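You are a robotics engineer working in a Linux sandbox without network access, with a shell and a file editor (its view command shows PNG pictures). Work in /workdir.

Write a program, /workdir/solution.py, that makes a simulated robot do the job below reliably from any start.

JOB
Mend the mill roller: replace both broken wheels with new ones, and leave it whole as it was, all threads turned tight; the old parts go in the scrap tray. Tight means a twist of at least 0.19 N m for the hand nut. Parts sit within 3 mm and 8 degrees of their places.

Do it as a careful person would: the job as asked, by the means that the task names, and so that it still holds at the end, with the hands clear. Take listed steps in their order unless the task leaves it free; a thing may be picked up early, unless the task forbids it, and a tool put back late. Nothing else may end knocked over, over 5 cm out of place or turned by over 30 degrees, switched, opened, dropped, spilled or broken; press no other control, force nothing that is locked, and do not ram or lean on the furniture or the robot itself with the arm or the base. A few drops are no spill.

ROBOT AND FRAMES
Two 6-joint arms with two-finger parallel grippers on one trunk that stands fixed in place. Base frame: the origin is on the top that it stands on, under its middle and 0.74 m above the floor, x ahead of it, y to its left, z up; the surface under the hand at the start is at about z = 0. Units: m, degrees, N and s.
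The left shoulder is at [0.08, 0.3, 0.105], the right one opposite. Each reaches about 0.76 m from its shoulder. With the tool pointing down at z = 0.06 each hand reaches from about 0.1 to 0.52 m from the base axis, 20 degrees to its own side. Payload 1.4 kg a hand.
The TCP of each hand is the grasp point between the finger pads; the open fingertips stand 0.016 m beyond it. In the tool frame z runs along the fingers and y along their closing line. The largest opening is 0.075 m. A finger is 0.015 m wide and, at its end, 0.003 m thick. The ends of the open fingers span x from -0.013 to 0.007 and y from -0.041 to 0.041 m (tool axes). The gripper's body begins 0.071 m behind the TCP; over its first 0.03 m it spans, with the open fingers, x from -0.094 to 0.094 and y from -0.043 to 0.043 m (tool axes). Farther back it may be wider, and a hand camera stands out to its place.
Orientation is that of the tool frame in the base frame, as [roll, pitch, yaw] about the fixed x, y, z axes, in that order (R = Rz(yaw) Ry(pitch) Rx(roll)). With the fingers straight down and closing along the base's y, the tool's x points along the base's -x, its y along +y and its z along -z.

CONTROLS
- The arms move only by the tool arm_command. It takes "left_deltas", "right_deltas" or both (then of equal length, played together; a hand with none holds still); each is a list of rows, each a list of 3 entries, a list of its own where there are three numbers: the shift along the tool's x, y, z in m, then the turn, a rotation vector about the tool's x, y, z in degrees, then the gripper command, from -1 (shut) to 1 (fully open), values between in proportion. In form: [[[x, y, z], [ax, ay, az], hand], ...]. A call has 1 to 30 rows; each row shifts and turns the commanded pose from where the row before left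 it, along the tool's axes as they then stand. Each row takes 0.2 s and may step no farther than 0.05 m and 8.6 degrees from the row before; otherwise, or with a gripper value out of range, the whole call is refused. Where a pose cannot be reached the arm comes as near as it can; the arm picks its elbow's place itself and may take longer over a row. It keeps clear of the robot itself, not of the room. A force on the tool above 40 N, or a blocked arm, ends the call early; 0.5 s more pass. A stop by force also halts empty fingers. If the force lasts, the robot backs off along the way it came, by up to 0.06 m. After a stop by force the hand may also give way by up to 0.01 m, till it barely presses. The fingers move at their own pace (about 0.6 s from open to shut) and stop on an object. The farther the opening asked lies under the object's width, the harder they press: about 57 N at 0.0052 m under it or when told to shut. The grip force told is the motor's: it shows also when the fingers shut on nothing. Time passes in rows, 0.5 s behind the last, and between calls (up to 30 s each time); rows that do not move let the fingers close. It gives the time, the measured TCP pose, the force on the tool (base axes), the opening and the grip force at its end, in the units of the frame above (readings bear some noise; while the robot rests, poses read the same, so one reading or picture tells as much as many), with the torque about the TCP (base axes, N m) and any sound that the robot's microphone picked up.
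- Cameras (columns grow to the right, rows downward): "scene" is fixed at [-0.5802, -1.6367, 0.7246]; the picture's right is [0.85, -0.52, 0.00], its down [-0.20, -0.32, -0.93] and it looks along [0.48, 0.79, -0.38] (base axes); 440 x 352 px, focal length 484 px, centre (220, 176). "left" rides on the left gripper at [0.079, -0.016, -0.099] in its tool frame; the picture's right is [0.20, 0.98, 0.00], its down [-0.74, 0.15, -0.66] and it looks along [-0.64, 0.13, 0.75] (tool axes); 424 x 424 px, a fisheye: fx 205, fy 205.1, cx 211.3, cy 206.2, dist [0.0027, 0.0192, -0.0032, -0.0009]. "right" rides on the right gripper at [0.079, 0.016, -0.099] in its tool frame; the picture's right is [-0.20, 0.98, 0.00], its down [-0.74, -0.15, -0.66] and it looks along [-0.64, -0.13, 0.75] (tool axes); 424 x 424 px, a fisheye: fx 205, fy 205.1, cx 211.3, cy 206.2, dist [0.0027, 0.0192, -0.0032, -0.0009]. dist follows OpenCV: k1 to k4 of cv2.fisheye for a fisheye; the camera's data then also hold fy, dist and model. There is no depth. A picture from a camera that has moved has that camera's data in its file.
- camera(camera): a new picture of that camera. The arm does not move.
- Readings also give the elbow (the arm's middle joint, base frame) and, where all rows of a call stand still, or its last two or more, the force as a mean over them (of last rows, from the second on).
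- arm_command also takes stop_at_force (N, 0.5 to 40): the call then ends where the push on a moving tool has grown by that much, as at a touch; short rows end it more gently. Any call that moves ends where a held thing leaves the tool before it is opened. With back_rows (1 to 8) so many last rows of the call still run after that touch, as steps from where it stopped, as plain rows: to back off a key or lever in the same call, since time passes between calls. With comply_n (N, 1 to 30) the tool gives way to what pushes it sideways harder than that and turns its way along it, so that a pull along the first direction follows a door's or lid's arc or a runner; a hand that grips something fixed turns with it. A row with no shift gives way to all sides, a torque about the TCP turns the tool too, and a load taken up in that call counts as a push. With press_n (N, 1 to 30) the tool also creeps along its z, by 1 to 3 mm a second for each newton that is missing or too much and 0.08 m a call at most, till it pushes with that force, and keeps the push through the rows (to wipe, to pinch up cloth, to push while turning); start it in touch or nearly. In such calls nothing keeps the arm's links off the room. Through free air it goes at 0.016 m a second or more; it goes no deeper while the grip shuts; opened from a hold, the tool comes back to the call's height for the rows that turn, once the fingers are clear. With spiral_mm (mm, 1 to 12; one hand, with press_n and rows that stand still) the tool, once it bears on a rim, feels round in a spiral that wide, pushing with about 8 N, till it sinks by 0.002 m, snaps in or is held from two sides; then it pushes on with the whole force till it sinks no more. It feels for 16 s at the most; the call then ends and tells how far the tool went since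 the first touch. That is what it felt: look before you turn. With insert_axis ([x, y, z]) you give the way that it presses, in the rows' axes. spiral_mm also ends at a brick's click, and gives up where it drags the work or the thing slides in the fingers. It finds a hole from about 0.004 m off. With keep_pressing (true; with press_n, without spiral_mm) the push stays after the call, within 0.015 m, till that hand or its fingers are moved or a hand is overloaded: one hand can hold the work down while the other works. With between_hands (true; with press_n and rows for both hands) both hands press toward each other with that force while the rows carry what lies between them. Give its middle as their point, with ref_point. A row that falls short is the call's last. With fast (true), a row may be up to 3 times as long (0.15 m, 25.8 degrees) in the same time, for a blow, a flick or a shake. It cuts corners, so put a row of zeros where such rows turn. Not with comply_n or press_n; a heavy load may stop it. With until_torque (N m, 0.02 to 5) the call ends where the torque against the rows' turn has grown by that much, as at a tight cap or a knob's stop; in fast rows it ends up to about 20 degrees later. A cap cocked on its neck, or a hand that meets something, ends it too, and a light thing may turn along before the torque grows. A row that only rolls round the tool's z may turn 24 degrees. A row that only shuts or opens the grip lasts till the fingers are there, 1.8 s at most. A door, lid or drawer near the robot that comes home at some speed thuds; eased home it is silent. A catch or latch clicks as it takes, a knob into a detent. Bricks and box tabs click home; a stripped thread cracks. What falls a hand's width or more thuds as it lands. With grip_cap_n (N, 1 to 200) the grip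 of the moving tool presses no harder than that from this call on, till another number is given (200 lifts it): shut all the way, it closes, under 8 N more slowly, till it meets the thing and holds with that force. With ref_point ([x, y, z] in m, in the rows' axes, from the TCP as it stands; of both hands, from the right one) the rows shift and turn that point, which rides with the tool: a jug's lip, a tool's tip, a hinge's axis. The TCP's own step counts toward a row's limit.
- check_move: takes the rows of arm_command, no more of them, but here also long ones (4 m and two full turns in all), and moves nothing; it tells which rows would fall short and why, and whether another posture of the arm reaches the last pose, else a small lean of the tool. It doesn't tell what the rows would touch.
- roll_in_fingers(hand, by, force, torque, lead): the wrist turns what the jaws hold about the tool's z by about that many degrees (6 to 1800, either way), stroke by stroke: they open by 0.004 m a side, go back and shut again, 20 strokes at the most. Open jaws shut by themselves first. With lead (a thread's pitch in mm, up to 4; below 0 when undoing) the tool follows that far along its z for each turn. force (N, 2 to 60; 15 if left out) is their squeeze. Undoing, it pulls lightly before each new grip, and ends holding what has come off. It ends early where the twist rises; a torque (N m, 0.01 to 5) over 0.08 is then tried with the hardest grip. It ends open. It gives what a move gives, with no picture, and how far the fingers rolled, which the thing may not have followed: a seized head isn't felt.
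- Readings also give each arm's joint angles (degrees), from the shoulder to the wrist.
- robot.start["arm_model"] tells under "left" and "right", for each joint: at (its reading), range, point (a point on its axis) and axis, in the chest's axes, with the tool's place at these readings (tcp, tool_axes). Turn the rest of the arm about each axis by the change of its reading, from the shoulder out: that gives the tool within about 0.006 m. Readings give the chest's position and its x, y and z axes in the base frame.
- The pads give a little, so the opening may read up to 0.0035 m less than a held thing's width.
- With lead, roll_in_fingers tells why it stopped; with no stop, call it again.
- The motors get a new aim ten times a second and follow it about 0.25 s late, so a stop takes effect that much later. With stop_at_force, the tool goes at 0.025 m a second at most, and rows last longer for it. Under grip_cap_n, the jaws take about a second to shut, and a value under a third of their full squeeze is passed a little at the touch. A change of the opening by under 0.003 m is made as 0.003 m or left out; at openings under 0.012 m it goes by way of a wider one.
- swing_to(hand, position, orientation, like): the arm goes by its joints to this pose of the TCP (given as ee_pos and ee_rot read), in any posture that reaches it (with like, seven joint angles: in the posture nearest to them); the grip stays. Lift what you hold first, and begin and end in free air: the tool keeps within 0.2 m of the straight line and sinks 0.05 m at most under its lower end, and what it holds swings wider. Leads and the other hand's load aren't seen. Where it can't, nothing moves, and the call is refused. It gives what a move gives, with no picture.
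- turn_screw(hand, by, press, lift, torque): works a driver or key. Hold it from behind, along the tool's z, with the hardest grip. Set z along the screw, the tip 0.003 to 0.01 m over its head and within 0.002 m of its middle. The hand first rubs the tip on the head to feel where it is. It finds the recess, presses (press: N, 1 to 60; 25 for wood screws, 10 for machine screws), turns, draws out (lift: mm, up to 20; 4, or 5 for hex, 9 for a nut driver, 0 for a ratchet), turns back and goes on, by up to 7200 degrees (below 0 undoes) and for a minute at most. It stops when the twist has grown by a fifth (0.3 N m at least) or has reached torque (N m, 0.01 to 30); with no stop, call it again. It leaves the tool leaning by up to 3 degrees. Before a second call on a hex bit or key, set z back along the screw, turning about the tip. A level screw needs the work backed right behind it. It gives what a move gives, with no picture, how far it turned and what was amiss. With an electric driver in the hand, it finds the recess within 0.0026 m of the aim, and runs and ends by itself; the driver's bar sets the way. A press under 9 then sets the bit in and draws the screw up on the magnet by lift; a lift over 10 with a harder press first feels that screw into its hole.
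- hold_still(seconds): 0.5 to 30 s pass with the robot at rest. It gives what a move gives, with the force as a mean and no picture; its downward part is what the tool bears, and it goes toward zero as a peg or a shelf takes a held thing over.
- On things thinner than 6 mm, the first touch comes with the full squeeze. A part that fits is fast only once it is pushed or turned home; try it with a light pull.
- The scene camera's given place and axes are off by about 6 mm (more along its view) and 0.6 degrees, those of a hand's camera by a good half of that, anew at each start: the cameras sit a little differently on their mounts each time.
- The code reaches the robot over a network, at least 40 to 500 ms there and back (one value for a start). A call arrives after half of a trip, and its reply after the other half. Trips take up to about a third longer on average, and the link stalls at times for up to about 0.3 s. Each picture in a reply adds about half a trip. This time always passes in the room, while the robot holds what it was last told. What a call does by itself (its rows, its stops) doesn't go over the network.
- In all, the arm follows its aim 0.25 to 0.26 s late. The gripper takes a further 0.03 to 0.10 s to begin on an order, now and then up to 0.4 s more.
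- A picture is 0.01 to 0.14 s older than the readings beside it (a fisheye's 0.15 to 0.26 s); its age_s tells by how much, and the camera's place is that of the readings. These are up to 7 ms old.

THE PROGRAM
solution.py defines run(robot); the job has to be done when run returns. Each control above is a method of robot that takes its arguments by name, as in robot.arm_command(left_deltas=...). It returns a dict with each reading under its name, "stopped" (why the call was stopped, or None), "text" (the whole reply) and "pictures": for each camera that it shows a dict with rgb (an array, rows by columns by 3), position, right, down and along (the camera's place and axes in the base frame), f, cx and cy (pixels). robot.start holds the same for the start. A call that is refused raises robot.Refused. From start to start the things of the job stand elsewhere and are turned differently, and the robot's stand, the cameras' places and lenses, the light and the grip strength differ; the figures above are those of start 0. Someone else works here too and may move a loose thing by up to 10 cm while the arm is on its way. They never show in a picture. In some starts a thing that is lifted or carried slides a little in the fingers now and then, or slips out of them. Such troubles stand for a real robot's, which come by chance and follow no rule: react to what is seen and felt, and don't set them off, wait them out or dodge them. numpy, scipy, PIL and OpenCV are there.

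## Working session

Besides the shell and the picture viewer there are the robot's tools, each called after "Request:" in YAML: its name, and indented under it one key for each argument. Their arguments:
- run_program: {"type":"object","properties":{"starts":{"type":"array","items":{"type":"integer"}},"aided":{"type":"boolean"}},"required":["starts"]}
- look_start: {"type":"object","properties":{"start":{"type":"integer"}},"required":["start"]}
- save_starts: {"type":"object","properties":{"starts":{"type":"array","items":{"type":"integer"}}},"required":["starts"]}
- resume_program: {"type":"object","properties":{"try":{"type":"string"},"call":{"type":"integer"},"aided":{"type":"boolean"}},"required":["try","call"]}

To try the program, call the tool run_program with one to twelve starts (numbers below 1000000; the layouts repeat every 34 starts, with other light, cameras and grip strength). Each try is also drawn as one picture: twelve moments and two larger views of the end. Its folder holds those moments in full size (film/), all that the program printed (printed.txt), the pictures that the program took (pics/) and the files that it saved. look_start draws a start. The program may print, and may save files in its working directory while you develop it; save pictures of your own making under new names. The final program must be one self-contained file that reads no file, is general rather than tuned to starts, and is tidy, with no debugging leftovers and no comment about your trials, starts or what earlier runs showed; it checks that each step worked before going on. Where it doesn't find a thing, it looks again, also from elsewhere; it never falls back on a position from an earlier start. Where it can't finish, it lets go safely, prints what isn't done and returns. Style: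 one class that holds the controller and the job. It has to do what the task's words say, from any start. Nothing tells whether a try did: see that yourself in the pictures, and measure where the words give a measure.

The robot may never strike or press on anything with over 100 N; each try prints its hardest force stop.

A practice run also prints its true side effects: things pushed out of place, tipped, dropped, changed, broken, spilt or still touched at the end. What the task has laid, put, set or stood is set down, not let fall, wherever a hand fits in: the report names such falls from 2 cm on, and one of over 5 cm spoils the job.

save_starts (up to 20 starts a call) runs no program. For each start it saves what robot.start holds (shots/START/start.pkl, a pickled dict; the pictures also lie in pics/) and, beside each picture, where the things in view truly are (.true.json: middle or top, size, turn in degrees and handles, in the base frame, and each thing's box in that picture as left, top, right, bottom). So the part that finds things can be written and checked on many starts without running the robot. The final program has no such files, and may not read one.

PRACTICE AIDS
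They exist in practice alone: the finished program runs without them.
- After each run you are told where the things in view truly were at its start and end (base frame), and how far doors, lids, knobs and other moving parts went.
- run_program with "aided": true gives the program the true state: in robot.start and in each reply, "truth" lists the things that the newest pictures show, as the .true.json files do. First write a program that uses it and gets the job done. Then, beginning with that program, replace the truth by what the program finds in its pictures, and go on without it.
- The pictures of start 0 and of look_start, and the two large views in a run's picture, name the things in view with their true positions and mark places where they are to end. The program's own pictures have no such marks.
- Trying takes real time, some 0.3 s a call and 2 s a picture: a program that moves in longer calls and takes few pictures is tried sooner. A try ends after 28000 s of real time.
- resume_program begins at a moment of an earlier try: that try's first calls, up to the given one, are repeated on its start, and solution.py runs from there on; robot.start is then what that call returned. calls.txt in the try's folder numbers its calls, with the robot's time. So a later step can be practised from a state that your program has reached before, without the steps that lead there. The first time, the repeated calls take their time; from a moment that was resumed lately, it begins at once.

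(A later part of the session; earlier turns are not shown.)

```bash
cd /workdir && cat src/e_motion.py src/f_seeing.py
```

```text
# ---------------------------------------------------------------- the controller and the job

LIFT = 0.06
SURVEYS = ((0.16, 0), (0.24, 15), (0.13, -15), (0.2, 0))
HOVER = STUD_TOP + 0.012
ENTRY = SHAFT_TOP + 0.004
REGRASP = 30
GRIP_FORCE = 40
NUT_FORCE = 30
PIVOT_FORCE = 6
ROLL_OVER = np.array([-0.035, 0, -0.02])
NUT_OPENING = 0.062
STROKES = 150
KNOCKS = 4
TIGHT = 0.45


class RollerRepair:
    """Does the job with one arm (self.hand), which it drives in true poses.

    A step that went wrong but can be tried again raises InterruptedError, one that can't RuntimeError.
    """

    def __init__(self, robot):
        self.robot = robot
        self.readings = robot.start
        self.arms = {}
        for self.hand in HANDS:
            mount = compose(invert(self.reading()), camera_pose(robot.start["pictures"][self.hand]))
            self.arms[self.hand] = SimpleNamespace(gap=FULL_GAP, mount=mount, error=0 * ERROR_SPREAD)
        self.roller = self.tray = self.hopper = self.chart = self.wood = self.held = None
        self.parts = [new_part(kind, seat) for kind, seat in PILE]
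        self.parts += [new_part(NEW_WHEEL, seat) for kind, seat in reversed(PILE) if kind is OLD_WHEEL]
        self.barred, self.mirages, self.knocks = [], [], 0

    # ------------------------------------------------------------ motion

    @property
    def arm(self):
        return self.arms[self.hand]

    def read(self, name):
        return np.array(self.readings[f"{self.hand}_{name}"])

    def reading(self):
        return self.read("ee_pos"), Rotation.from_euler("xyz", self.read("ee_rot"), degrees=True).as_matrix()

    def tool(self):
        """The tool's true pose, as far as the calibration knows it."""
        return true_tool(self.hand, joint_angles(self.hand, self.reading()), self.arm.error)

    def motor_pose(self, pose):
        """What the readings show when the tool truly has this pose."""
        return arm_chain(self.hand, motor_angles(self.hand, pose, self.arm.error))[3]

    def rows(self, steps):
        grip = float(np.clip(2 * self.arm.gap / FULL_GAP - 1, -1, 1))
        return [[list(map(float, shift)), list(map(float, spin)), grip] for shift, spin in steps]

    def send(self, steps, **options):
        """Plays (shift, turn) steps with the present opening; tells why they were stopped, if so."""
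        rows = self.rows(steps)
        for first in range(0, len(rows), 30):
            self.readings = self.robot.arm_command(**{f"{self.hand}_deltas": rows[first:first + 30]}, **options)
            stopped = self.readings["stopped"]
            if self.held and ("left the tool" in (stopped or "") or self.read("finger_gap") < 0.024):
                self.lose(self.held, "slipped out of the fingers")
            if stopped:
                return stopped
        return None

    def lose(self, part, how):
        """Notes that a part is not where it was thought to be, so that it will be looked for."""
        place = compose(self.tool(), part.hold)[0] if part is self.held else part.pose[0]
        if not part.exact:
            self.mirages.append(place)
        self.held, part.pose, part.last_place = None, None, place * [1, 1, 0]
        part.kind = part.upright if part.kind.tilt else part.kind
        raise InterruptedError(f"the {part.kind.name} {how}")

    def path(self, poses, stride):
        """The poses, at most a stride apart, from the tool's present one through these."""
        corners = [self.tool(), *poses]
        return corners[:1] + [pose for ends in zip(corners, poses) for pose in sweep(self.hand, *ends, stride)]

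    def steps(self, poses, stride=0.03):
        path = [self.reading()] + [self.motor_pose(pose) for pose in self.path(poses, stride)[1:]]
        moves = [compose(invert(before), after) for before, after in zip(path, path[1:])]
        return [(shift, turn_vector(spin)) for shift, spin in moves]

    def move(self, *poses, stride=0.03, rest=0):
        """Moves through the poses, then stands still for rest rows; backs out if something holds the arm."""
        path = self.path(poses, stride)
        stopped = self.send(self.steps(poses, stride) + [STILL] * rest)
        out_of_reach = any("out of reach" in key for key in self.readings)
        if stopped or apart(self.tool(), poses[-1])[0] > (0.008 if out_of_reach else 0.025):
            self.barred.append(poses[-1])
            self.knocks += bool(stopped)
            if stopped or not out_of_reach:
                passed = path[:max(1, np.argmin([apart(self.tool(), pose)[0] for pose in path]))]
                self.send(self.steps(passed[:-7:-1], stride))
            if stopped and self.knocks >= KNOCKS:
                raise RuntimeError("the arm keeps meeting something")
            raise InterruptedError(stopped or "the arm does not get to a pose")

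    def rise(self, pose, height, **options):
        """Goes straight up from a pose; on the last stretch the hand leans outward if its joints need that."""
        upright = [shifted(pose, (height - HOVER + ENTRY) * UP)] if height > HOVER - ENTRY else []
        self.move(*upright, self.eased(shifted(pose, height * UP)), **options)

    def settle(self, pose, tolerance=0.5 * MM, tries=3):
        """Takes out what friction and sag leave between the tool and the pose, unless something is in the way."""
        for _ in range(tries):
            distance, angle = apart(self.tool(), pose)
            if distance < tolerance and angle < tolerance / MM or np.linalg.norm(self.read("force")) > 16:
                break
            self.move(pose, rest=1)

    def press(self, force, rows=8, poses=(), **options):
        """Creeps straight down until the tool bears on something with this force, also on its way through poses."""
        way = compose(invert(self.reading()), self.motor_pose(shifted(self.tool(), -0.02 * UP)))[0]
        axis = (way / np.linalg.norm(way)).tolist()
        self.send(self.steps(poses) + [STILL] * rows, press_n=force, insert_axis=axis, **options)

    def fingers(self, gap, force=200):
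        self.arm.gap = min(gap, FULL_GAP)
        self.send([STILL] * 2, grip_cap_n=force)
        return float(self.read("finger_gap"))

    def eased(self, pose):
        """The pose, leaning outward by as little more as the arm's joints allow."""
        outward = about_z(azimuth(self.hand, pose[0]))
        poses = [(pose[0], outward @ about_y(-lean) @ outward.T @ pose[1]) for lean in range(0, 50, 2)]
        return max(poses, key=lambda leaning: min(4, joint_margin(motor_angles(self.hand, leaning, self.arm.error))))

    def perch(self, direction, radius, height, roll=0, lean=15):
        """A pose in the air, given round the arm's foot."""
        return self.eased((FOOT[self.hand] + about_z(direction) @ [radius, 0, height],
                           about_z(direction) @ about_y(-lean) @ about_z(roll) @ POINT_DOWN))

    # ------------------------------------------------------------ keeping clear

    def flat_blocks(self):
        return POLE + [block(self.roller, 0.003, PLATE[2], PLATE[:2]),
                       *(block(level_pose(FOOT[hand]), 0.012, 0.005, (0.036, 0.1)) for hand in HANDS)]

    def blocks(self, spare=()):
        """The known obstacles, without the parts or the roller that are to be touched."""
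        def counts(thing):
            return not any(thing is other for other in spare)

        blocks = self.flat_blocks()
        blocks += [block(level_pose(FOOT[hand]), *(0.052, 0.145) if hand == self.hand else (0.08, 1.0))
                   for hand in HANDS]
        if counts(self.roller):
            blocks += [block(self.roller, *size) for size in BARE_ROLLER]
        if self.tray is not None:
            blocks += tray_walls(self.tray)
        if self.hopper is not None:
            blocks += [block(self.hopper, 0.01, HOPPER[1], [HOPPER[0] - 0.015] * 2)]
        return blocks + [block(part.pose, part.kind.radius, part.pose[0][2] + part.kind.height) for part in self.parts
                         if part.pose is not None and part is not self.held and counts(part)
                         and (counts(self.roller) or not self.is_mounted(part))]

    def is_mounted(self, part):
        return (part is not self.held and part.pose is not None
                and np.linalg.norm((part.pose[0] - self.roller[0])[:2]) < 0.008)

    def is_seated(self, part):
        return self.is_mounted(part) and part.pose[0][2] < part.seat + 0.004

    def risk(self, pose, blocks, gap=None, berth=0.025):
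        """Grows as the arm comes near its joint limits, itself, known obstacles or big unknown things."""
        q = motor_angles(self.hand, pose, self.arm.error)
        margin = joint_margin(q)
        if margin < 1:
            return math.inf
        gap = self.read("finger_gap") if gap is None else gap
        finger = FINGER_SPHERES + [0, gap / 2, 0, 0]
        spheres = [[*self.arm.mount[0], CAMERA_RADIUS], *BODY_SPHERES, *finger, *finger * [1, -1, 1, 1]]
        if self.held:
            points = ring(self.held.kind.radius - 0.004, 8)[0] + 0.004 * UP
            spheres += [[*self.held.hold[0] + self.held.hold[1] @ point, 0.004] for point in points]
        spheres, links = np.array(spheres), link_points(self.hand, q)
        points = np.concatenate([pose[0] + spheres[:, :3] @ pose[1].T, links])
        radii = np.r_[spheres[:, 3], [LINK_RADIUS] * len(links)]
        over_table = (points[:, 2] - radii)[:1 + len(BODY_SPHERES)].min()
        known = min((block_distances(points, blocks) - radii).min(), over_table)
        unknown = (chart_value(self.chart, self.chart.open, points) - radii
                   - np.interp(points[:, 2] - radii / 2, *OVERHANG)).min()
        own = own_clearance(self.hand, q, gap)
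        barred = any(distance < 0.02 and angle < 12 for distance, angle in map(partial(apart, pose), self.barred))
        return (max(0, 8 - margin) ** 2 / 16 + (max(0, berth - known) / 0.01) ** 2 + max(0, 5 - known / MM) ** 2
                + max(0, 1 - unknown / 0.02) ** 2 + 4 * max(0, -4 - unknown / 0.01) ** 2
                + 2 * max(0, 2.5 - own / 0.01) ** 2 + 50 * barred + 1000 * (known < 0 or own < 0.003))

    def paced(self, poses, blocks):
        """The way through these poses, in short steps where there is little room: a fast arm strays from it."""
        path = self.path(poses, 0.03)
        strides = [0.01 if self.risk(pose, blocks) > 2 else 0.03 for pose in path]
        return [pose for k in range(1, len(path))
                for pose in sweep(self.hand, path[k - 1], path[k], min(strides[k - 1:k + 2]))]

    def travel(self, goal, rest=2):
        """Goes to the goal by the quickest of the safe ways over a few poses above its ends and its middle."""
        nodes, blocks = [self.tool(), goal], self.blocks()
        for pose in nodes[:2]:
            direction, radius = azimuth(self.hand, pose[0]), np.linalg.norm((pose[0] - FOOT[self.hand])[:2])
            nodes += [shifted(pose, rise * UP) for rise in (0.05, 0.215 - pose[0][2]) if rise > 0.02]
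            nodes += [self.perch(direction, reach, height)
                      for reach in (0.17, 0.3, min(radius, 0.42)) for height in (0.13, 0.235)]
        direct = self.path([goal], 0.01)
        halfway = direct[len(direct) // 2]
        nodes += [self.eased(shifted(halfway, (height - halfway[0][2]) * UP)) for height in (0.13, 0.215)]
        nodes = nodes[:2] + [pose for pose in nodes[2:] if self.risk(pose, blocks) < 1000]

        def least(a, b):
            distance, angle = apart(nodes[a], nodes[b])
            return max(distance / 0.03, angle / 7.5)

        queue, done = [(0.0, 0.0, True, [0])], set()
        while queue:
            _, cost, checked, path = heapq.heappop(queue)
            if path[-1] in done:
                continue
            if not checked:
                poses = sweep(self.hand, nodes[path[-2]], nodes[path[-1]], 0.02)
                cost += sum(0.67 + 2 * self.risk(pose, blocks, berth=0.04) for pose in poses) + 0.5
                cost += sum(2 * edge_risk(pose[0]) for pose in poses if self.held)
                if cost < math.inf:
                    heapq.heappush(queue, (cost + least(path[-1], 1), cost, True, path))
            elif path[-1] == 1:
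                return self.move(*self.paced([nodes[index] for index in path[1:]], blocks), rest=rest)
            else:
                done.add(path[-1])
                for index in set(range(len(nodes))) - done:
                    bound = cost + least(path[-1], index) + least(index, 1)
                    heapq.heappush(queue, (bound, cost, False, path + [index]))
        raise InterruptedError("no way leads to a pose")

    def strain(self, pose, blocks, gap, lift):
        """How bad a place to work at this is, with the way up from it."""
        roll = wrap(heading_of(pose) - azimuth(self.hand, pose[0]))
        if abs(roll) > 115:
            return math.inf
        risks = [self.risk(shifted(pose, rise * UP), blocks, gap) for rise in (0, lift / 2, lift)]
        return (roll / 40) ** 2 + risks[0] + max(risks[1:])

    # ------------------------------------------------------------ seeing

    def look(self):
        picture = self.robot.camera(camera=self.hand)["pictures"][self.hand]
        q = joint_angles(self.hand, compose(camera_pose(picture), invert(self.arm.mount)))
        view = SimpleNamespace(hand=self.hand, q=q, mount=self.arm.mount, gap=float(self.read("finger_gap")),
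                               rgb=np.asarray(picture["rgb"], np.uint8), dist=np.array(picture["dist"]),
                               centre=np.array([picture["cx"], picture["cy"]]),
                               focal=np.array([picture["f"], picture["fy"]]))
        view.camera, view.usable = true_camera(view, self.arm.error), open_mask(view, self.arm.error)
        return view

    def look_from(self, pose):
        self.move(pose, rest=2)
        return self.look()

    def note(self, view):
        """Enters a picture in the chart, except where the roller, the robot or a held part hides the table."""
        hiders = [(self.roller[0], 0.034, 0, ROLLER_TOP), (np.zeros(2), 0.055, 0, 0.11),
                  (np.array([-0.03, 0]), 0.05, 0, 0.3),
                  *((FOOT[hand], 0.055, 0, 0.16 if hand == self.hand else 0.3) for hand in HANDS)]
        if self.held:
            foot, kind = compose(self.tool(), self.held.hold)[0], self.held.kind
            hiders.append((foot, kind.radius + 0.004, foot[2] - 0.003, foot[2] + kind.height + 0.003))
        note_view(self.chart, view, self.wood, hiders)
        update_distances(self.chart, self.covered(self.flat_blocks()))
        return view

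    def covered(self, blocks):
        return block_distances(self.chart.cells.reshape(-1, 3), blocks).reshape(self.chart.seen.shape) < 0

    def raise_arms(self):
        """Straight up first and with shut fingers: a hand may start close beside something tall."""
        for self.hand in HANDS:
            position = self.tool()[0]
            direction, radius = azimuth(self.hand, position), np.linalg.norm((position - FOOT[self.hand])[:2])
            self.fingers(0.015)
            self.move(*(self.perch(direction, radius, height, lean=0) for height in (0.18, 0.24, 0.3)), rest=1)
            self.move(self.perch(direction, 0.18, 0.3))
            self.fingers(FULL_GAP)
        return True

    def stow(self):
        self.move(self.perch(azimuth(self.hand, self.tool()[0]), 0.2, 0.32),
                  self.perch(-45 * INWARD[self.hand], 0.28, 0.32))

    def find_roller(self):
        """Looks round with both hands for the hand nut, and calibrates the nearer arm above it."""
        for direction, radius, height in ((30, 0.17, 0.245), (65, 0.14, 0.245), (0, 0.14, 0.245), (100, 0.18, 0.245),
                                          (45, 0.28, 0.26), (-45, 0.2, 0.3)):
            for hand in HANDS[::-1]:
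                self.hand = hand
                view = self.look_from(self.perch(direction * INWARD[hand], radius, height))
                for place, _ in seated_nuts(view, self.arm.error):
                    working, self.hand = sorted(HANDS, key=lambda side: np.linalg.norm(place - FOOT[side]))
                    if np.linalg.norm((place - FOOT[working])[:2]) < 0.42:
                        self.stow()
                        self.hand = working
                        if self.calibrate(place):
                            return True
        raise RuntimeError("the roller was not found")

    def calibrate(self, place):
        direction, radius = azimuth(self.hand, place), np.linalg.norm((place - FOOT[self.hand])[:2])
        self.move(self.perch(direction, max(radius, 0.14), 0.245))
        views = [self.look_from(self.perch(direction + aside, max(radius + farther, 0.125), height, roll, lean))
                 for aside, farther, height, roll, lean in (
                     (0, 0, 0.225, 0, 17), (0, 0, 0.225, 45, 19), (0, 0, 0.225, 70, 22), (0, 0.03, 0.225, 0, 15),
                     (0, 0, 0.225, -45, 19), (0, 0, 0.225, -70, 22), (-25, -0.06, 0.225, 0, 27),
                     (0, -0.05, 0.25, 0, 35), (25, -0.06, 0.225, 0, 27))]
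        found = calibration([views[index] for index in (0, 1, 4, 3, 2, 5, 6, 7, 8)])
        if found is None:
            return False
        self.arm.error, self.roller, nut = found
        for part in self.parts[:len(PILE)]:
            part.pose = nut if part.kind is HAND_NUT else levelled(self.roller, part.seat)
        self.wood, self.chart = wood_colour(views, self.arm.error), new_chart(FOOT[self.hand])
        for view in views:
            view.camera, view.usable = true_camera(view, self.arm.error), open_mask(view, self.arm.error)
            self.note(view)
        return True

    def survey(self, radius, offset):
        """Looks over all of the table within reach where there is room for the hand, and behind the roller."""
        directions = [INWARD[self.hand] * (angle + offset) for angle in (-65, -30, 5, 40, 75, 110)]
        present = azimuth(self.hand, self.tool()[0])
        if abs(directions[0] - present) > abs(directions[-1] - present):
            directions.reverse()
        views = [view for view in (self.look_over(direction, radius) for direction in directions) if view]
        if views and self.hopper is None:
            self.hopper = hopper_pose(views, self.wood, FOOT[self.hand])
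        self.look_over(azimuth(self.hand, self.roller[0]), np.linalg.norm(self.roller[0] - FOOT[self.hand]) + 0.13)

    def look_over(self, direction, radius):
        pose = self.perch(direction, radius, 0.235)
        if self.risk(pose, self.blocks()) >= 8:
            return None
        self.travel(pose)
        view = self.note(self.look())
        self.tray = tray_pose(self.chart) or self.tray
        return view

    def sightings(self, part, ignored=()):
        """Places before and beside the arm that look like this part and that no other part accounts for."""
        others = [other.pose[0] for other in self.parts if other.kind.colour is part.kind.colour
                  and other.pose is not None and other is not part and other is not self.held]
        return [place for place in patches(self.chart, part.kind, self.covered(self.flat_blocks()))
                if np.linalg.norm(place - FOOT[self.hand]) < 0.62
                and -85 < INWARD[self.hand] * azimuth(self.hand, place) < 140
                and all(np.linalg.norm((place - other)[:2]) > 0.035 for other in [*others, *ignored])]

    def find(self, part):
        """Finds where a part lies, unless that is known: near its last place, else by looking round."""
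        if part.pose is not None:
            return
        self.fingers(FULL_GAP)
        last = part.last_place
        if last is not None:
            if np.linalg.norm(last - self.roller[0]) < 0.16:
                part.pose, part.exact = self.seen_on_shaft(part), True
                if part.pose is not None:
                    return
            self.look_over(azimuth(self.hand, last), np.clip(np.linalg.norm(last - FOOT[self.hand]) - 0.08, 0.16, 0.36))
        for attempt, survey in enumerate((*SURVEYS, None)):
            places = self.sightings(part, self.mirages if attempt < 2 else ())
            near = [place for place in places if last is None or np.linalg.norm(place - last) < 0.15]
            if near or places and attempt > 0:
                part.pose, part.exact = level_pose((near or places)[0], 0, PLATE[2]), False
                part.kind = FALLEN_WHEEL if part.kind is OLD_WHEEL else part.kind
                return
            if survey:
                self.survey(*survey)
        raise RuntimeError(f"a {part.kind.name} was not found")

    def examine(self, view, outline, poses, shifts, swing, spread, alike=(0,)):
        """The exact pose of a part that lies within these shifts and this swing of one of the poses, or None."""
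        fit = best_fit(view, outline, poses, shifts, swing, spread, alike)
        return fit.pose if fit.share > 0.5 and fit.good > 20 else None

    def locate(self, view, kind, poses, span, swing, spread=(3, 3, 3, 1, 1, 3)):
        """The exact pose of a part that lies near one of these poses, or None."""
        shifts = grid(around(span, 1.2 * MM), around(span, 1.2 * MM), [0])
        return self.examine(view, kind.outline, poses, shifts, swing, spread, alike_turns(kind))

    def locate_anew(self, view, part):
        """The exact pose of a loose part whose place is known only roughly, or None; it may have fallen over."""
        places = [place for place in self.sightings(part) if np.linalg.norm(place - part.pose[0]) < 0.04]
        pose = level_pose((places or part.pose)[0])
        if part.kind.colour is is_blue:
            part.kind, pose = nut_posture(view, self.wood, pose[0])
        elif part.upright.upturned and part.last_place is not None:
            part.kind, pose = disc_posture(view, part.upright, resting_poses(part.kind, pose, self.roller))
        poses = resting_poses(part.kind, levelled(pose, 0.0), self.roller)
        return self.locate(view, part.kind, poses, 0.015, 6 if part.kind.tilt else part.kind.period / 2)

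    def seen_hold(self, part):
        """How a picture shows the part to sit in the fingers, where it may have slid along the pads, or None."""
        shifts = grid(around(7 * MM, 1.2 * MM), [0], around(7 * MM, 1.2 * MM)) @ part.hold[1]
        poses = [shifted(compose(self.tool(), part.hold), -drop * UP) for drop in (0, 0.45 * part.kind.height)]
        pose = self.examine(self.look(), part.kind.close_outline, poses, shifts, 6, (2, 2, 2, 2, 2, 3))
        return pose and compose(invert(self.tool()), pose)

    def seen_on_shaft(self, part):
        """The pose in which the part is seen on the shaft, on its seat or caught higher up, or None."""
        radius = np.linalg.norm(self.roller[0] - FOOT[self.hand])
        self.travel(self.perch(azimuth(self.hand, self.roller[0]), radius, 0.21))
        view, kind, seat = self.look(), part.kind, levelled(self.roller, part.seat)
        shifts = MM * grid(around(3, 1.5), around(3, 1.5), np.arange(0, (STUD_TOP - part.seat) / MM + 1, 2))
        fit = best_fit(view, kind.close_outline, [seat], shifts, kind.period / 2, (2, 2, 2, 2, 2, 3), alike_turns(kind))
        off_seat = kind is HAND_NUT or fit.pose[0][2] > part.seat + 0.011
        if off_seat and fit.share > 0.45 and shows_on_shaft(view, self.wood, kind, fit.pose):
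            return levelled(fit.pose)
        return seat if kind is not HAND_NUT and shows_on_shaft(view, self.wood, kind, seat) else None
```

```bash
cd /workdir && cat src/g_job.py
```

```text
    # ------------------------------------------------------------ taking and putting

    def shaft_lift(self, height):
        """How far a part has to stay level on its way from this height off the shaft."""
        return max(ENTRY - height, 0.02)

    def grasps(self, kind, pose, blocks, lift):
        """The strain of each way (heading, lean) to hold a part at this pose, the easiest first."""
        return sorted((cost + self.strain(grasp(kind, pose, *way), blocks, kind.opening, lift), *way)
                      for cost, *way in ways_to_hold(kind, pose, azimuth(self.hand, pose[0])))

    def mountings(self, part, hold):
        """The strain of each tool pose that seats a part which is held like this, the easiest first."""
        blocks, gap = self.blocks([self.roller, part]), part.kind.opening
        tools = [compose(level_pose(self.roller[0], yaw_of(self.roller) + quarter, part.seat), invert(hold))
                 for quarter in range(0, 360, 15 if part.kind is HAND_NUT else 90)]
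        lift = self.shaft_lift(part.seat)
        return sorted(((self.strain(tool, blocks, gap, lift), tool) for tool in tools), key=lambda pair: pair[0])

    def best_grasp(self, part, to_mount):
        """The heading and lean that suit both the part's place and, if it can be, the roller."""
        mounted = self.is_mounted(part)
        blocks = self.blocks([part, self.roller] if mounted else [part])
        lift = self.shaft_lift(part.pose[0][2]) if mounted else LIFT
        best = (math.inf,)
        for strain, heading, lean in self.grasps(part.kind, part.pose, blocks, lift):
            if strain >= best[0]:
                break
            if to_mount:
                hold = compose(invert(grasp(part.kind, part.pose, heading, lean)), part.pose)
                strain += min(self.mountings(part, hold)[0][0], REGRASP)
            best = min(best, (strain, heading, lean))
        if best[0] >= 1000:
            self.lose(part, "can't be reached")
        return best[1:]

    def seize(self, part, pose, lift):
        """Goes down to this grasp from above it, shuts the fingers on the part and lifts it."""
        kind = part.kind
        aim = shifted(pose, 0.0045 * UP) if kind.on_ledge else pose
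        self.move(aim, stride=0.012, rest=1)
        self.settle(aim)
        if apart(self.tool(), aim)[0] > 0.004:
            self.barred.append(aim)
        else:
            if kind.on_ledge:
                self.fingers(kind.width + kind.slack + 0.003)
                self.press(2, rows=5)
                part.pose = shifted(part.pose, np.clip((self.tool()[0] - pose[0])[2], -0.004, 0.004) * UP)
            if abs(self.fingers(0, GRIP_FORCE) - kind.width) < kind.slack:
                self.take(part)
            else:
                self.fingers(kind.opening)
        self.rise(pose, lift, stride=0.012, rest=1)
        if not self.held:
            self.lose(part, "was missed by the fingers")

    def take(self, part):
        """Notes how a part sits in the shut fingers, which have drawn it to their middle."""
        position, axes = compose(invert(self.tool()), part.pose)
        self.held, part.hold = part, (position * [1, 0, 1], axes)

    def take_off(self, part, to_mount):
        """Draws the topmost part off the shaft."""
        lift = HOVER - part.pose[0][2]
        pose = grasp(part.kind, part.pose, *self.best_grasp(part, to_mount))
        above = self.eased(shifted(pose, lift * UP))
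        self.fingers(part.kind.opening)
        self.travel(above, rest=1)
        self.settle(above, MM)
        self.seize(part, pose, lift)

    def pick(self, part, to_mount):
        """Takes a loose part, aiming by a picture from above it and another from close by."""
        self.fingers(part.kind.opening)
        for height in (LIFT, LIFT / 2):
            way = self.best_grasp(part, to_mount and part.exact and not part.kind.tilt)
            self.travel(shifted(grasp(part.kind, part.pose, *way), height * UP))
            view = self.note(self.look())
            pose = self.locate(view, part.kind, [part.pose], 0.006, 6) if part.exact else None
            if height == LIFT and (pose is None or pose[0][2] < -0.006):
                pose = self.locate_anew(view, part)
                self.fingers(part.kind.opening)
            if pose is None:
                self.lose(part, "is not where it was")
            part.pose, part.exact = levelled(pose) if pose[1][2, 2] > 0.99 else pose, True
        self.seize(part, grasp(part.kind, part.pose, *way), LIFT)
        if part.kind.tilt and abs(way[1]) > 30:
            part.kind, part.hold = tipped(part.kind, part.hold, way[1])

    def take_up(self, part, to_mount):
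        if not self.is_mounted(part):
            self.pick(part, to_mount)
        elif part.kind is HAND_NUT:
            self.unscrew(part)
        else:
            self.take_off(part, to_mount)

    def let_go(self, height):
        """Opens the fingers round a part that stands at this height."""
        part, self.held = self.held, None
        part.pose, part.exact = levelled(compose(self.tool(), part.hold), height), not part.kind.tilt
        part.kind = part.upright if part.kind.tilt else part.kind
        self.fingers(float(self.read("finger_gap")) + 0.014)

    def easiest_tool(self, place):
        """The strain and tool pose of the easiest way to stand the held part at this place.

        A fallen nut is laid across the arm's reach, where the wrist can lean far to take it again.
        """
        kind, hold, blocks = self.held.kind, self.held.hold, self.blocks()
        usual = azimuth(self.hand, place) - heading_of(compose(level_pose(place), invert(hold)))
        options, fallen_nut = [], kind.tilt and kind.colour is is_blue
        for roll in (-85, 85) if fallen_nut else around(90, 15):
            pose = place, about_z(usual + roll)
            tool = compose(pose, invert(hold))
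            strain = self.strain(tool, blocks, kind.opening, LIFT)
            if fallen_nut:
                strain += self.grasps(kind, pose, blocks, LIFT)[0][0]
            elif kind.tilt:
                strain += self.risk(shifted(tool, pose[1] @ ROLL_OVER), blocks, kind.opening)
            options.append((strain, tool))
        return min(options, key=lambda option: option[0])

    def roll_over(self):
        """Lays a disc that stands on its edge flat on the table; it pivots between the lightly shut fingers."""
        self.fingers(0, PIVOT_FORCE)
        way = ROLL_OVER[0] * compose(self.tool(), self.held.hold)[1][:, 0]
        self.press(6, poses=[shifted(self.tool(), share * way) for share in np.linspace(0, 1, 16)])

    def set_down(self, tool, floor):
        self.move(shifted(tool, 0.009 * UP), stride=0.015, rest=1)
        self.settle(shifted(tool, 0.009 * UP), 2 * MM, 1)
        self.press(4)
        if self.held.kind.tilt == 90 and self.held.upright.upturned:
            self.roll_over()
        self.let_go(floor)
        self.rise(self.tool(), 0.05)

    def is_free(self, place):
        others = [part.pose[0] for part in self.parts if part.pose is not None and part is not self.held]
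        return (chart_value(self.chart, self.chart.bare, place) > self.held.kind.radius + 0.018
                and all(np.linalg.norm((place - other)[:2]) > 0.085 for other in others))

    def remoteness(self, place):
        """Grows as a place lies far from the roller or from easy reach, or near the table's edge."""
        radius = np.linalg.norm(place - FOOT[self.hand])
        aside = azimuth(self.hand, place) - azimuth(self.hand, self.roller[0])
        return ((radius - 0.27) / 0.06) ** 2 + (aside / 50) ** 2 + edge_risk(place)

    def park(self):
        """Stands the held part on a bare piece of the table; a hand that leans far stays before the arm."""
        fan = grid(around(100 if self.held.kind.tilt else 130, 5), np.arange(0.18, 0.46, 0.02))
        places = [FOOT[self.hand] + about_z(direction) @ [radius, 0, 0] for direction, radius in fan]
        for _ in range(6):
            best = (math.inf,)
            for place in sorted(places, key=self.remoteness):
                cost = self.remoteness(place)
                if cost < best[0] and self.is_free(place):
                    strain, tool = self.easiest_tool(place)
                    crowding = max(0, 1 - chart_value(self.chart, self.chart.bare, place) / 0.07) * 4
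                    best = min(best, (cost + 2 * strain + crowding, place, tool), key=lambda option: option[0])
            if best[0] >= 1000:
                self.survey(0.2, 15)
                continue
            _, place, tool = best
            self.travel(shifted(tool, LIFT * UP))
            self.note(self.look())
            if self.is_free(place):
                return self.set_down(tool, 0.0)
        raise RuntimeError("there is no room on the table")

    def scrap(self):
        """Lays the held wheel in the empty half of the tray."""
        for survey in SURVEYS:
            if self.tray is not None:
                halves = [self.tray[0] + side * 0.035 * self.tray[1][:, 0] + TRAY_FLOOR * UP for side in (-1, 1)]
                options = [(*self.easiest_tool(place), place) for place in halves if self.is_tray_floor(place)]
                if options:
                    _, tool, place = min(options, key=lambda option: option[0])
                    self.travel(shifted(tool, LIFT * UP))
                    self.note(self.look())
                    if self.is_tray_floor(place):
                        return self.set_down(tool, TRAY_FLOOR)
            self.survey(*survey)
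        raise RuntimeError("no room in the scrap tray was found")

    def is_tray_floor(self, place):
        points = place + np.concatenate([ring(radius, 16)[0] for radius in (0.012, 0.02, 0.03)])
        return is_red(chart_value(self.chart, self.chart.tint, points)).mean() > 0.8

    def is_in_tray(self, part):
        return self.tray is not None and (np.abs(compose(invert(self.tray), part.pose)[0][:2]) < TRAY[:2]).all()

    def hover_over_shaft(self, part, doubted):
        """Holds the part over the shaft; False if it has to be taken anew.

        The hold as it was taken is truer than its picture, unless that differs much or the hold is doubted.
        A part that can't be made out in the fingers is taken anew once, and then put on by feel.
        """
        for _ in range(3):
            strain, seated = self.mountings(part, part.hold)[0]
            if strain >= REGRASP:
                return False
            self.travel(self.eased(shifted(seated, (HOVER - part.seat) * UP)))
            hold = self.seen_hold(part)
            if hold is None:
                part.times_unseen += 1
                return part.times_unseen > 1
            distance, angle = apart(hold, part.hold)
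            if distance < 0.0035 and angle < 6 and not doubted:
                return True
            part.hold, doubted = hold, False
        return False

    def height_of(self, part):
        return compose(self.tool(), part.hold)[0][2]

    def slide_on(self, part):
        """Slides the held part down the shaft to its seat; False if it has to be taken anew."""
        for twist in (0, 3, -3):
            if not self.hover_over_shaft(part, twist != 0):
                return False
            seated = swung(self.mountings(part, part.hold)[0][1], self.roller[0], twist)
            self.settle(shifted(seated, (HOVER - 0.006 - part.seat) * UP), 0.8 * MM)
            over_square = shifted(seated, (ENTRY - part.seat) * UP)
            self.move(over_square, stride=0.008, rest=1)
            self.settle(over_square, tries=2)
            self.press(6, rows=10)
            if self.height_of(part) > SHAFT_TOP - 0.005:
                self.press(8, rows=4, spiral_mm=3)
            if self.height_of(part) < SHAFT_TOP - 0.005:
                if self.height_of(part) > part.seat + 0.008:
                    self.send(self.steps([shifted(seated, 0.005 * UP)], 0.005) + [STILL], stop_at_force=15)
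                self.press(6)
                if self.height_of(part) < part.seat + 0.003:
                    self.let_go(part.seat)
                    part.pose = levelled(self.roller, part.seat)
                    self.rise(self.tool(), HOVER - part.seat, stride=0.02)
                    return True
            self.rise(self.tool(), HOVER - self.height_of(part), stride=0.012)
        return False

    # ------------------------------------------------------------ the hand nut

    def free_swing(self, tool, rise):
        """The widest range of headings through which this tool pose can be swung round the shaft."""
        blocks = self.blocks([self.roller])
        headings = azimuth(self.hand, self.roller[0]) + around(85, 2.5)
        poses = [swung(tool, self.roller[0], heading - heading_of(tool)) for heading in headings]
        free = [max(self.risk(shifted(pose, lift * UP), blocks, NUT_OPENING) for lift in (0, rise)) < 4
                for pose in poses]
        return max((headings[run][[0, -1]] for run in ndimage.find_objects(ndimage.label(free)[0])),
                   key=np.ptp, default=headings[[0, 0]])

    def nut_range(self):
        """The lean and the headings between which the hand can best turn the nut."""
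        options = []
        for lean in LEANS[LEANS.index(10):]:
            swings = [self.free_swing(grasp(HAND_NUT, level_pose(self.roller[0], 0, NUT_SEAT), heading, lean), 0.015)
                      for heading in (0, 36)]
            low, high = max(swing[0] for swing in swings), min(swing[1] for swing in swings)
            options.append((high - low - 2 * abs(lean - 15), lean, low, high))
        _, lean, low, high = max(options)
        if high - low < 37:
            raise RuntimeError("there is no room to turn the hand nut")
        return lean, low, high

    def nut_grasp(self, nut, lean, near):
        """The grasp whose heading is nearest to this one; the nut is held along a lobe or against one."""
        return grasp(HAND_NUT, nut.pose, near + wrap(yaw_of(nut.pose) - near, 36), lean)

    def swing(self, angle, lead=0.0):
        """The poses of the tool on its way round the shaft, along a thread of this lead."""
        return [shifted(swung(self.tool(), self.roller[0], part), part / 360 * lead * UP)
                for part in np.linspace(0, angle, 2 + int(abs(angle) / 7.2))[1:]]

    def sight_nut(self, nut):
        """Takes the nut's turn and height on its thread from a picture, and refines the shaft's place by it."""
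        pose = self.locate(self.look(), HAND_NUT, [nut.pose], 0.0024, 18, (1, 1, 1.5, 0.5, 0.5, 5))
        if pose is not None:
            shift = 0.2 * (pose[0] - self.roller[0]) * [1, 1, 0]
            self.roller = shifted(self.roller, shift)
            for part in filter(self.is_mounted, self.parts):
                part.pose = shifted(part.pose, shift)
            nut.pose = level_pose(self.roller[0], yaw_of(pose), np.clip(pose[0][2], NUT_SEAT, STUD_TOP))

    def grip_nut(self, nut, lean, near):
        """Swings the open fingers round the nut to this heading or so, and shuts them on it."""
        aim = self.nut_grasp(nut, lean, near)
        self.move(*self.swing(self.turn_left(heading_of(aim)))[:-1], aim, rest=2)
        self.sight_nut(nut)
        self.settle(self.nut_grasp(nut, lean, heading_of(aim)), 1.2 * MM, 2)
        if abs(self.fingers(0, NUT_FORCE) - HAND_NUT.width) > 0.005:
            self.leave_nut()
            self.lose(nut, "was missed by the fingers")

    def turn_nut(self, nut, angle, rest=0, **options):
        """Turns the gripped nut along its thread; tells why it was stopped, if so."""
        start = self.tool()
        stopped = self.send(self.steps(self.swing(angle, PITCH)) + [STILL] * rest, **options)
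        turned = angle + wrap(heading_of(self.tool()) - heading_of(start) - angle)
        nut.pose = level_pose(self.roller[0], yaw_of(nut.pose) + turned, nut.pose[0][2] + turned / 360 * PITCH)
        return stopped

    def turn_left(self, heading):
        """The turn from the tool's heading to this one."""
        return wrap(heading - heading_of(self.tool()))

    def nut_is_free(self):
        """Pulls lightly at the gripped nut; if the thread holds, the hand comes back."""
        start, pulled = self.tool()[0][2], 0.0
        for pull in (0.005, 0.004, 0.004):
            self.send(self.steps([shifted(self.tool(), pull * UP)]) + [STILL] * 2)
            pulled += pull
            risen, force = self.tool()[0][2] - start, -self.read("force")[2]
            if risen > 0.55 * pulled and force < 8:
                return True
            if risen < 0.65 * pulled and force > 8:
                break
        if risen > 0.005:
            return True
        self.move(shifted(self.tool(), -pulled * UP))
        return False

    def reach_nut(self, nut, lean):
        """Brings the open fingers down round the nut from above."""
        pose = self.nut_grasp(nut, lean, azimuth(self.hand, self.roller[0]))
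        self.fingers(NUT_OPENING)
        if np.linalg.norm((self.tool()[0] - pose[0])[:2]) > 0.02:
            above = self.eased(shifted(pose, 0.035 * UP))
            self.travel(above)
            self.settle(above, MM)
            self.move(pose, stride=0.012)

    def leave_nut(self):
        self.fingers(NUT_OPENING)
        self.move(*self.swing(self.turn_left(azimuth(self.hand, self.roller[0]))))
        self.rise(self.tool(), 0.04, stride=0.015)

    def unscrew(self, nut):
        lean, low, high = self.nut_range()
        self.reach_nut(nut, lean)
        for _ in range(STROKES):
            self.grip_nut(nut, lean, low + 18)
            self.turn_nut(nut, self.turn_left(high), rest=1)
            hold = compose(invert(self.tool()), nut.pose)
            if nut.pose[0][2] > NUT_SEAT + 0.005 and self.nut_is_free():
                nut.pose = compose(self.tool(), hold)
                self.take(nut)
                return self.rise(self.tool(), 0.015, stride=0.01)
            self.fingers(NUT_OPENING)
        raise RuntimeError("the hand nut does not come off")

    def start_thread(self, nut):
        """Sets the held nut on the stud and turns it until the thread holds it; it takes only when well centred."""
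        for attempt, offset in enumerate([np.zeros(3), *ring(0.0015, 4)[0]]):
            if not self.hover_over_shaft(nut, attempt == 2):
                return False
            centre = self.roller[0] + offset
            level = compose(level_pose(centre, 0, STUD_TOP), invert(nut.hold))
            low, high = self.free_swing(level, 0.008)
            poses = [swung(level, centre, heading - heading_of(level))
                     for heading in np.linspace(high, low, 2 + int((high - low) / 20))]
            self.move(shifted(poses[0], 0.008 * UP), rest=1)
            self.settle(shifted(poses[0], 0.004 * UP))
            self.press(4)
            for pose in poses[1:]:
                self.press(4, rows=2, poses=[shifted(pose, (self.tool()[0] - pose[0]) * UP)])
            nut.pose = level_pose(self.roller[0], yaw_of(compose(self.tool(), nut.hold)), STUD_TOP)
            if not self.nut_is_free():
                self.held = None
                return True
            self.rise(self.tool(), 0.004)
        return False

    def tighten(self, nut):
        """Runs the nut down its thread and turns it on until it takes well over the twist asked for."""
        lean, low, high = self.nut_range()
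        self.reach_nut(nut, lean)
        running = [0.1]
        for _ in range(STROKES):
            self.grip_nut(nut, lean, high - 18)
            if not self.turn_nut(nut, self.turn_left(low), rest=1, until_torque=0.2):
                running.append(self.read("ft_torque")[2])
            elif nut.pose[0][2] < NUT_SEAT + 0.003:
                self.fingers(0)
                while self.turn_left(low) < -3:
                    self.turn_nut(nut, -3, rest=2)
                    if self.read("ft_torque")[2] > max(np.median(running), 0.1) + TIGHT:
                        return self.leave_nut()
            self.fingers(NUT_OPENING)
        raise RuntimeError("the hand nut does not get tight")

    # ------------------------------------------------------------ the job

    def take_stock(self):
        """Looks over the table for the new wheels, the tray and whatever stands in the way."""
        self.survey(*SURVEYS[0])
        for part in self.parts:
            self.find(part)
        return True

    def remove(self, part):
        """Takes a part off the roller, and lays it in the tray or on the table."""
        broken = part.kind.colour is is_rusty
        if not self.held:
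            self.find(part)
            if broken and self.is_in_tray(part):
                return True
            self.take_up(part, False)
        (self.scrap if broken else self.park)()
        return True

    def mount(self, part):
        """Puts a part on the roller; if it had fallen over or doesn't go on, it is set down to be taken anew."""
        self.find(part)
        if not self.is_seated(part):
            if not self.held:
                self.take_up(part, True)
            if part.kind.tilt or not (self.start_thread if part.kind is HAND_NUT else self.slide_on)(part):
                self.park()
                return False
        if part.kind is HAND_NUT:
            self.tighten(part)
        return True

    def withdraw(self):
        """Sets down what is still held, and takes the hand up and away from the work."""
        if self.held:
            self.park()
        self.fingers(FULL_GAP)
        if self.roller is not None:
            self.travel(self.perch(azimuth(self.hand, self.roller[0]), 0.18, 0.28))
        return True

    def persist(self, step):
        """Tries a step until it tells that it is done; False if it can't be done."""
        for _ in range(12):
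            try:
                if step():
                    return True
            except (InterruptedError, self.robot.Refused) as trouble:
                print(f"Trying again: {trouble}")
            except RuntimeError as trouble:
                print(f"Giving up: {trouble}")
                break
        return False

    def mend(self):
        pile, new_wheels = self.parts[:len(PILE)], self.parts[len(PILE):]
        rebuilt = sorted([part for part in pile if part.kind is not OLD_WHEEL] + new_wheels, key=lambda part: part.seat)
        tasks = [("raise the arms", self.raise_arms), ("find the roller", self.find_roller),
                 ("find the new wheels", self.take_stock),
                 *((f"take off the {part.kind.name}", partial(self.remove, part)) for part in pile),
                 *((f"put on the {part.kind.name}", partial(self.mount, part)) for part in rebuilt)]
        while tasks and self.persist(tasks[0][1]):
            del tasks[0]
        left = [name for name, _ in tasks] + ([] if self.persist(self.withdraw) else ["take the hand clear"])
        print(f"Not done: {', '.join(left)}." if left else "The roller is mended.")


def run(robot):
    RollerRepair(robot).mend()
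```

```bash
cd /workdir && ls runs | tail -8 && ls runs/059_start863 | head -30 && cat runs/059_start863/printed.txt | head -40 && grep -n -i "slip\|lose\|Trying\|park\|set_down" runs/059_start863/trace.txt | head -60
```

```text
058_start891
058_start894
059_start862
059_start863
059_start864
059_start865
059_start866
059_start867
calls.txt
ck_end.pkz
ck_mount0_459.pkz
ck_mount0_470.pkz
ck_mount1_400.pkz
ck_mount1_436.pkz
ck_mount2_377.pkz
ck_mount4_313.pkz
ck_mount6_283.pkz
ck_mount7_350.pkz
ck_remove0_46.pkz
ck_remove1_165.pkz
ck_remove1_179.pkz
ck_remove1_194.pkz
ck_remove2_216.pkz
ck_remove3_231.pkz
ck_remove4_250.pkz
ck_remove5_265.pkz
ex.pkl
film
film.png
log.pkl
pics
printed.txt
solution.py
trace.txt
Trying again: the gear slipped out of the fingers
Trying again: the gear slipped out of the fingers
Trying again: the hand nut slipped out of the fingers
The roller is mended.
43: 179  368s SLIP gear (407.5 -141.0 9.4|72.8 t0.4)
44: 179  368s TROUBLE the gear slipped out of the fingers
52: 194  391s SLIP gear (404.6 -140.5 27.5|-16.7 t0.5)
53: 194  391s TROUBLE the gear slipped out of the fingers
154: 470  878s SLIP hand nut (327.7 -34.3 64.0|-93.6 t0.2)
155: 470  878s TROUBLE the hand nut slipped out of the fingers
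```

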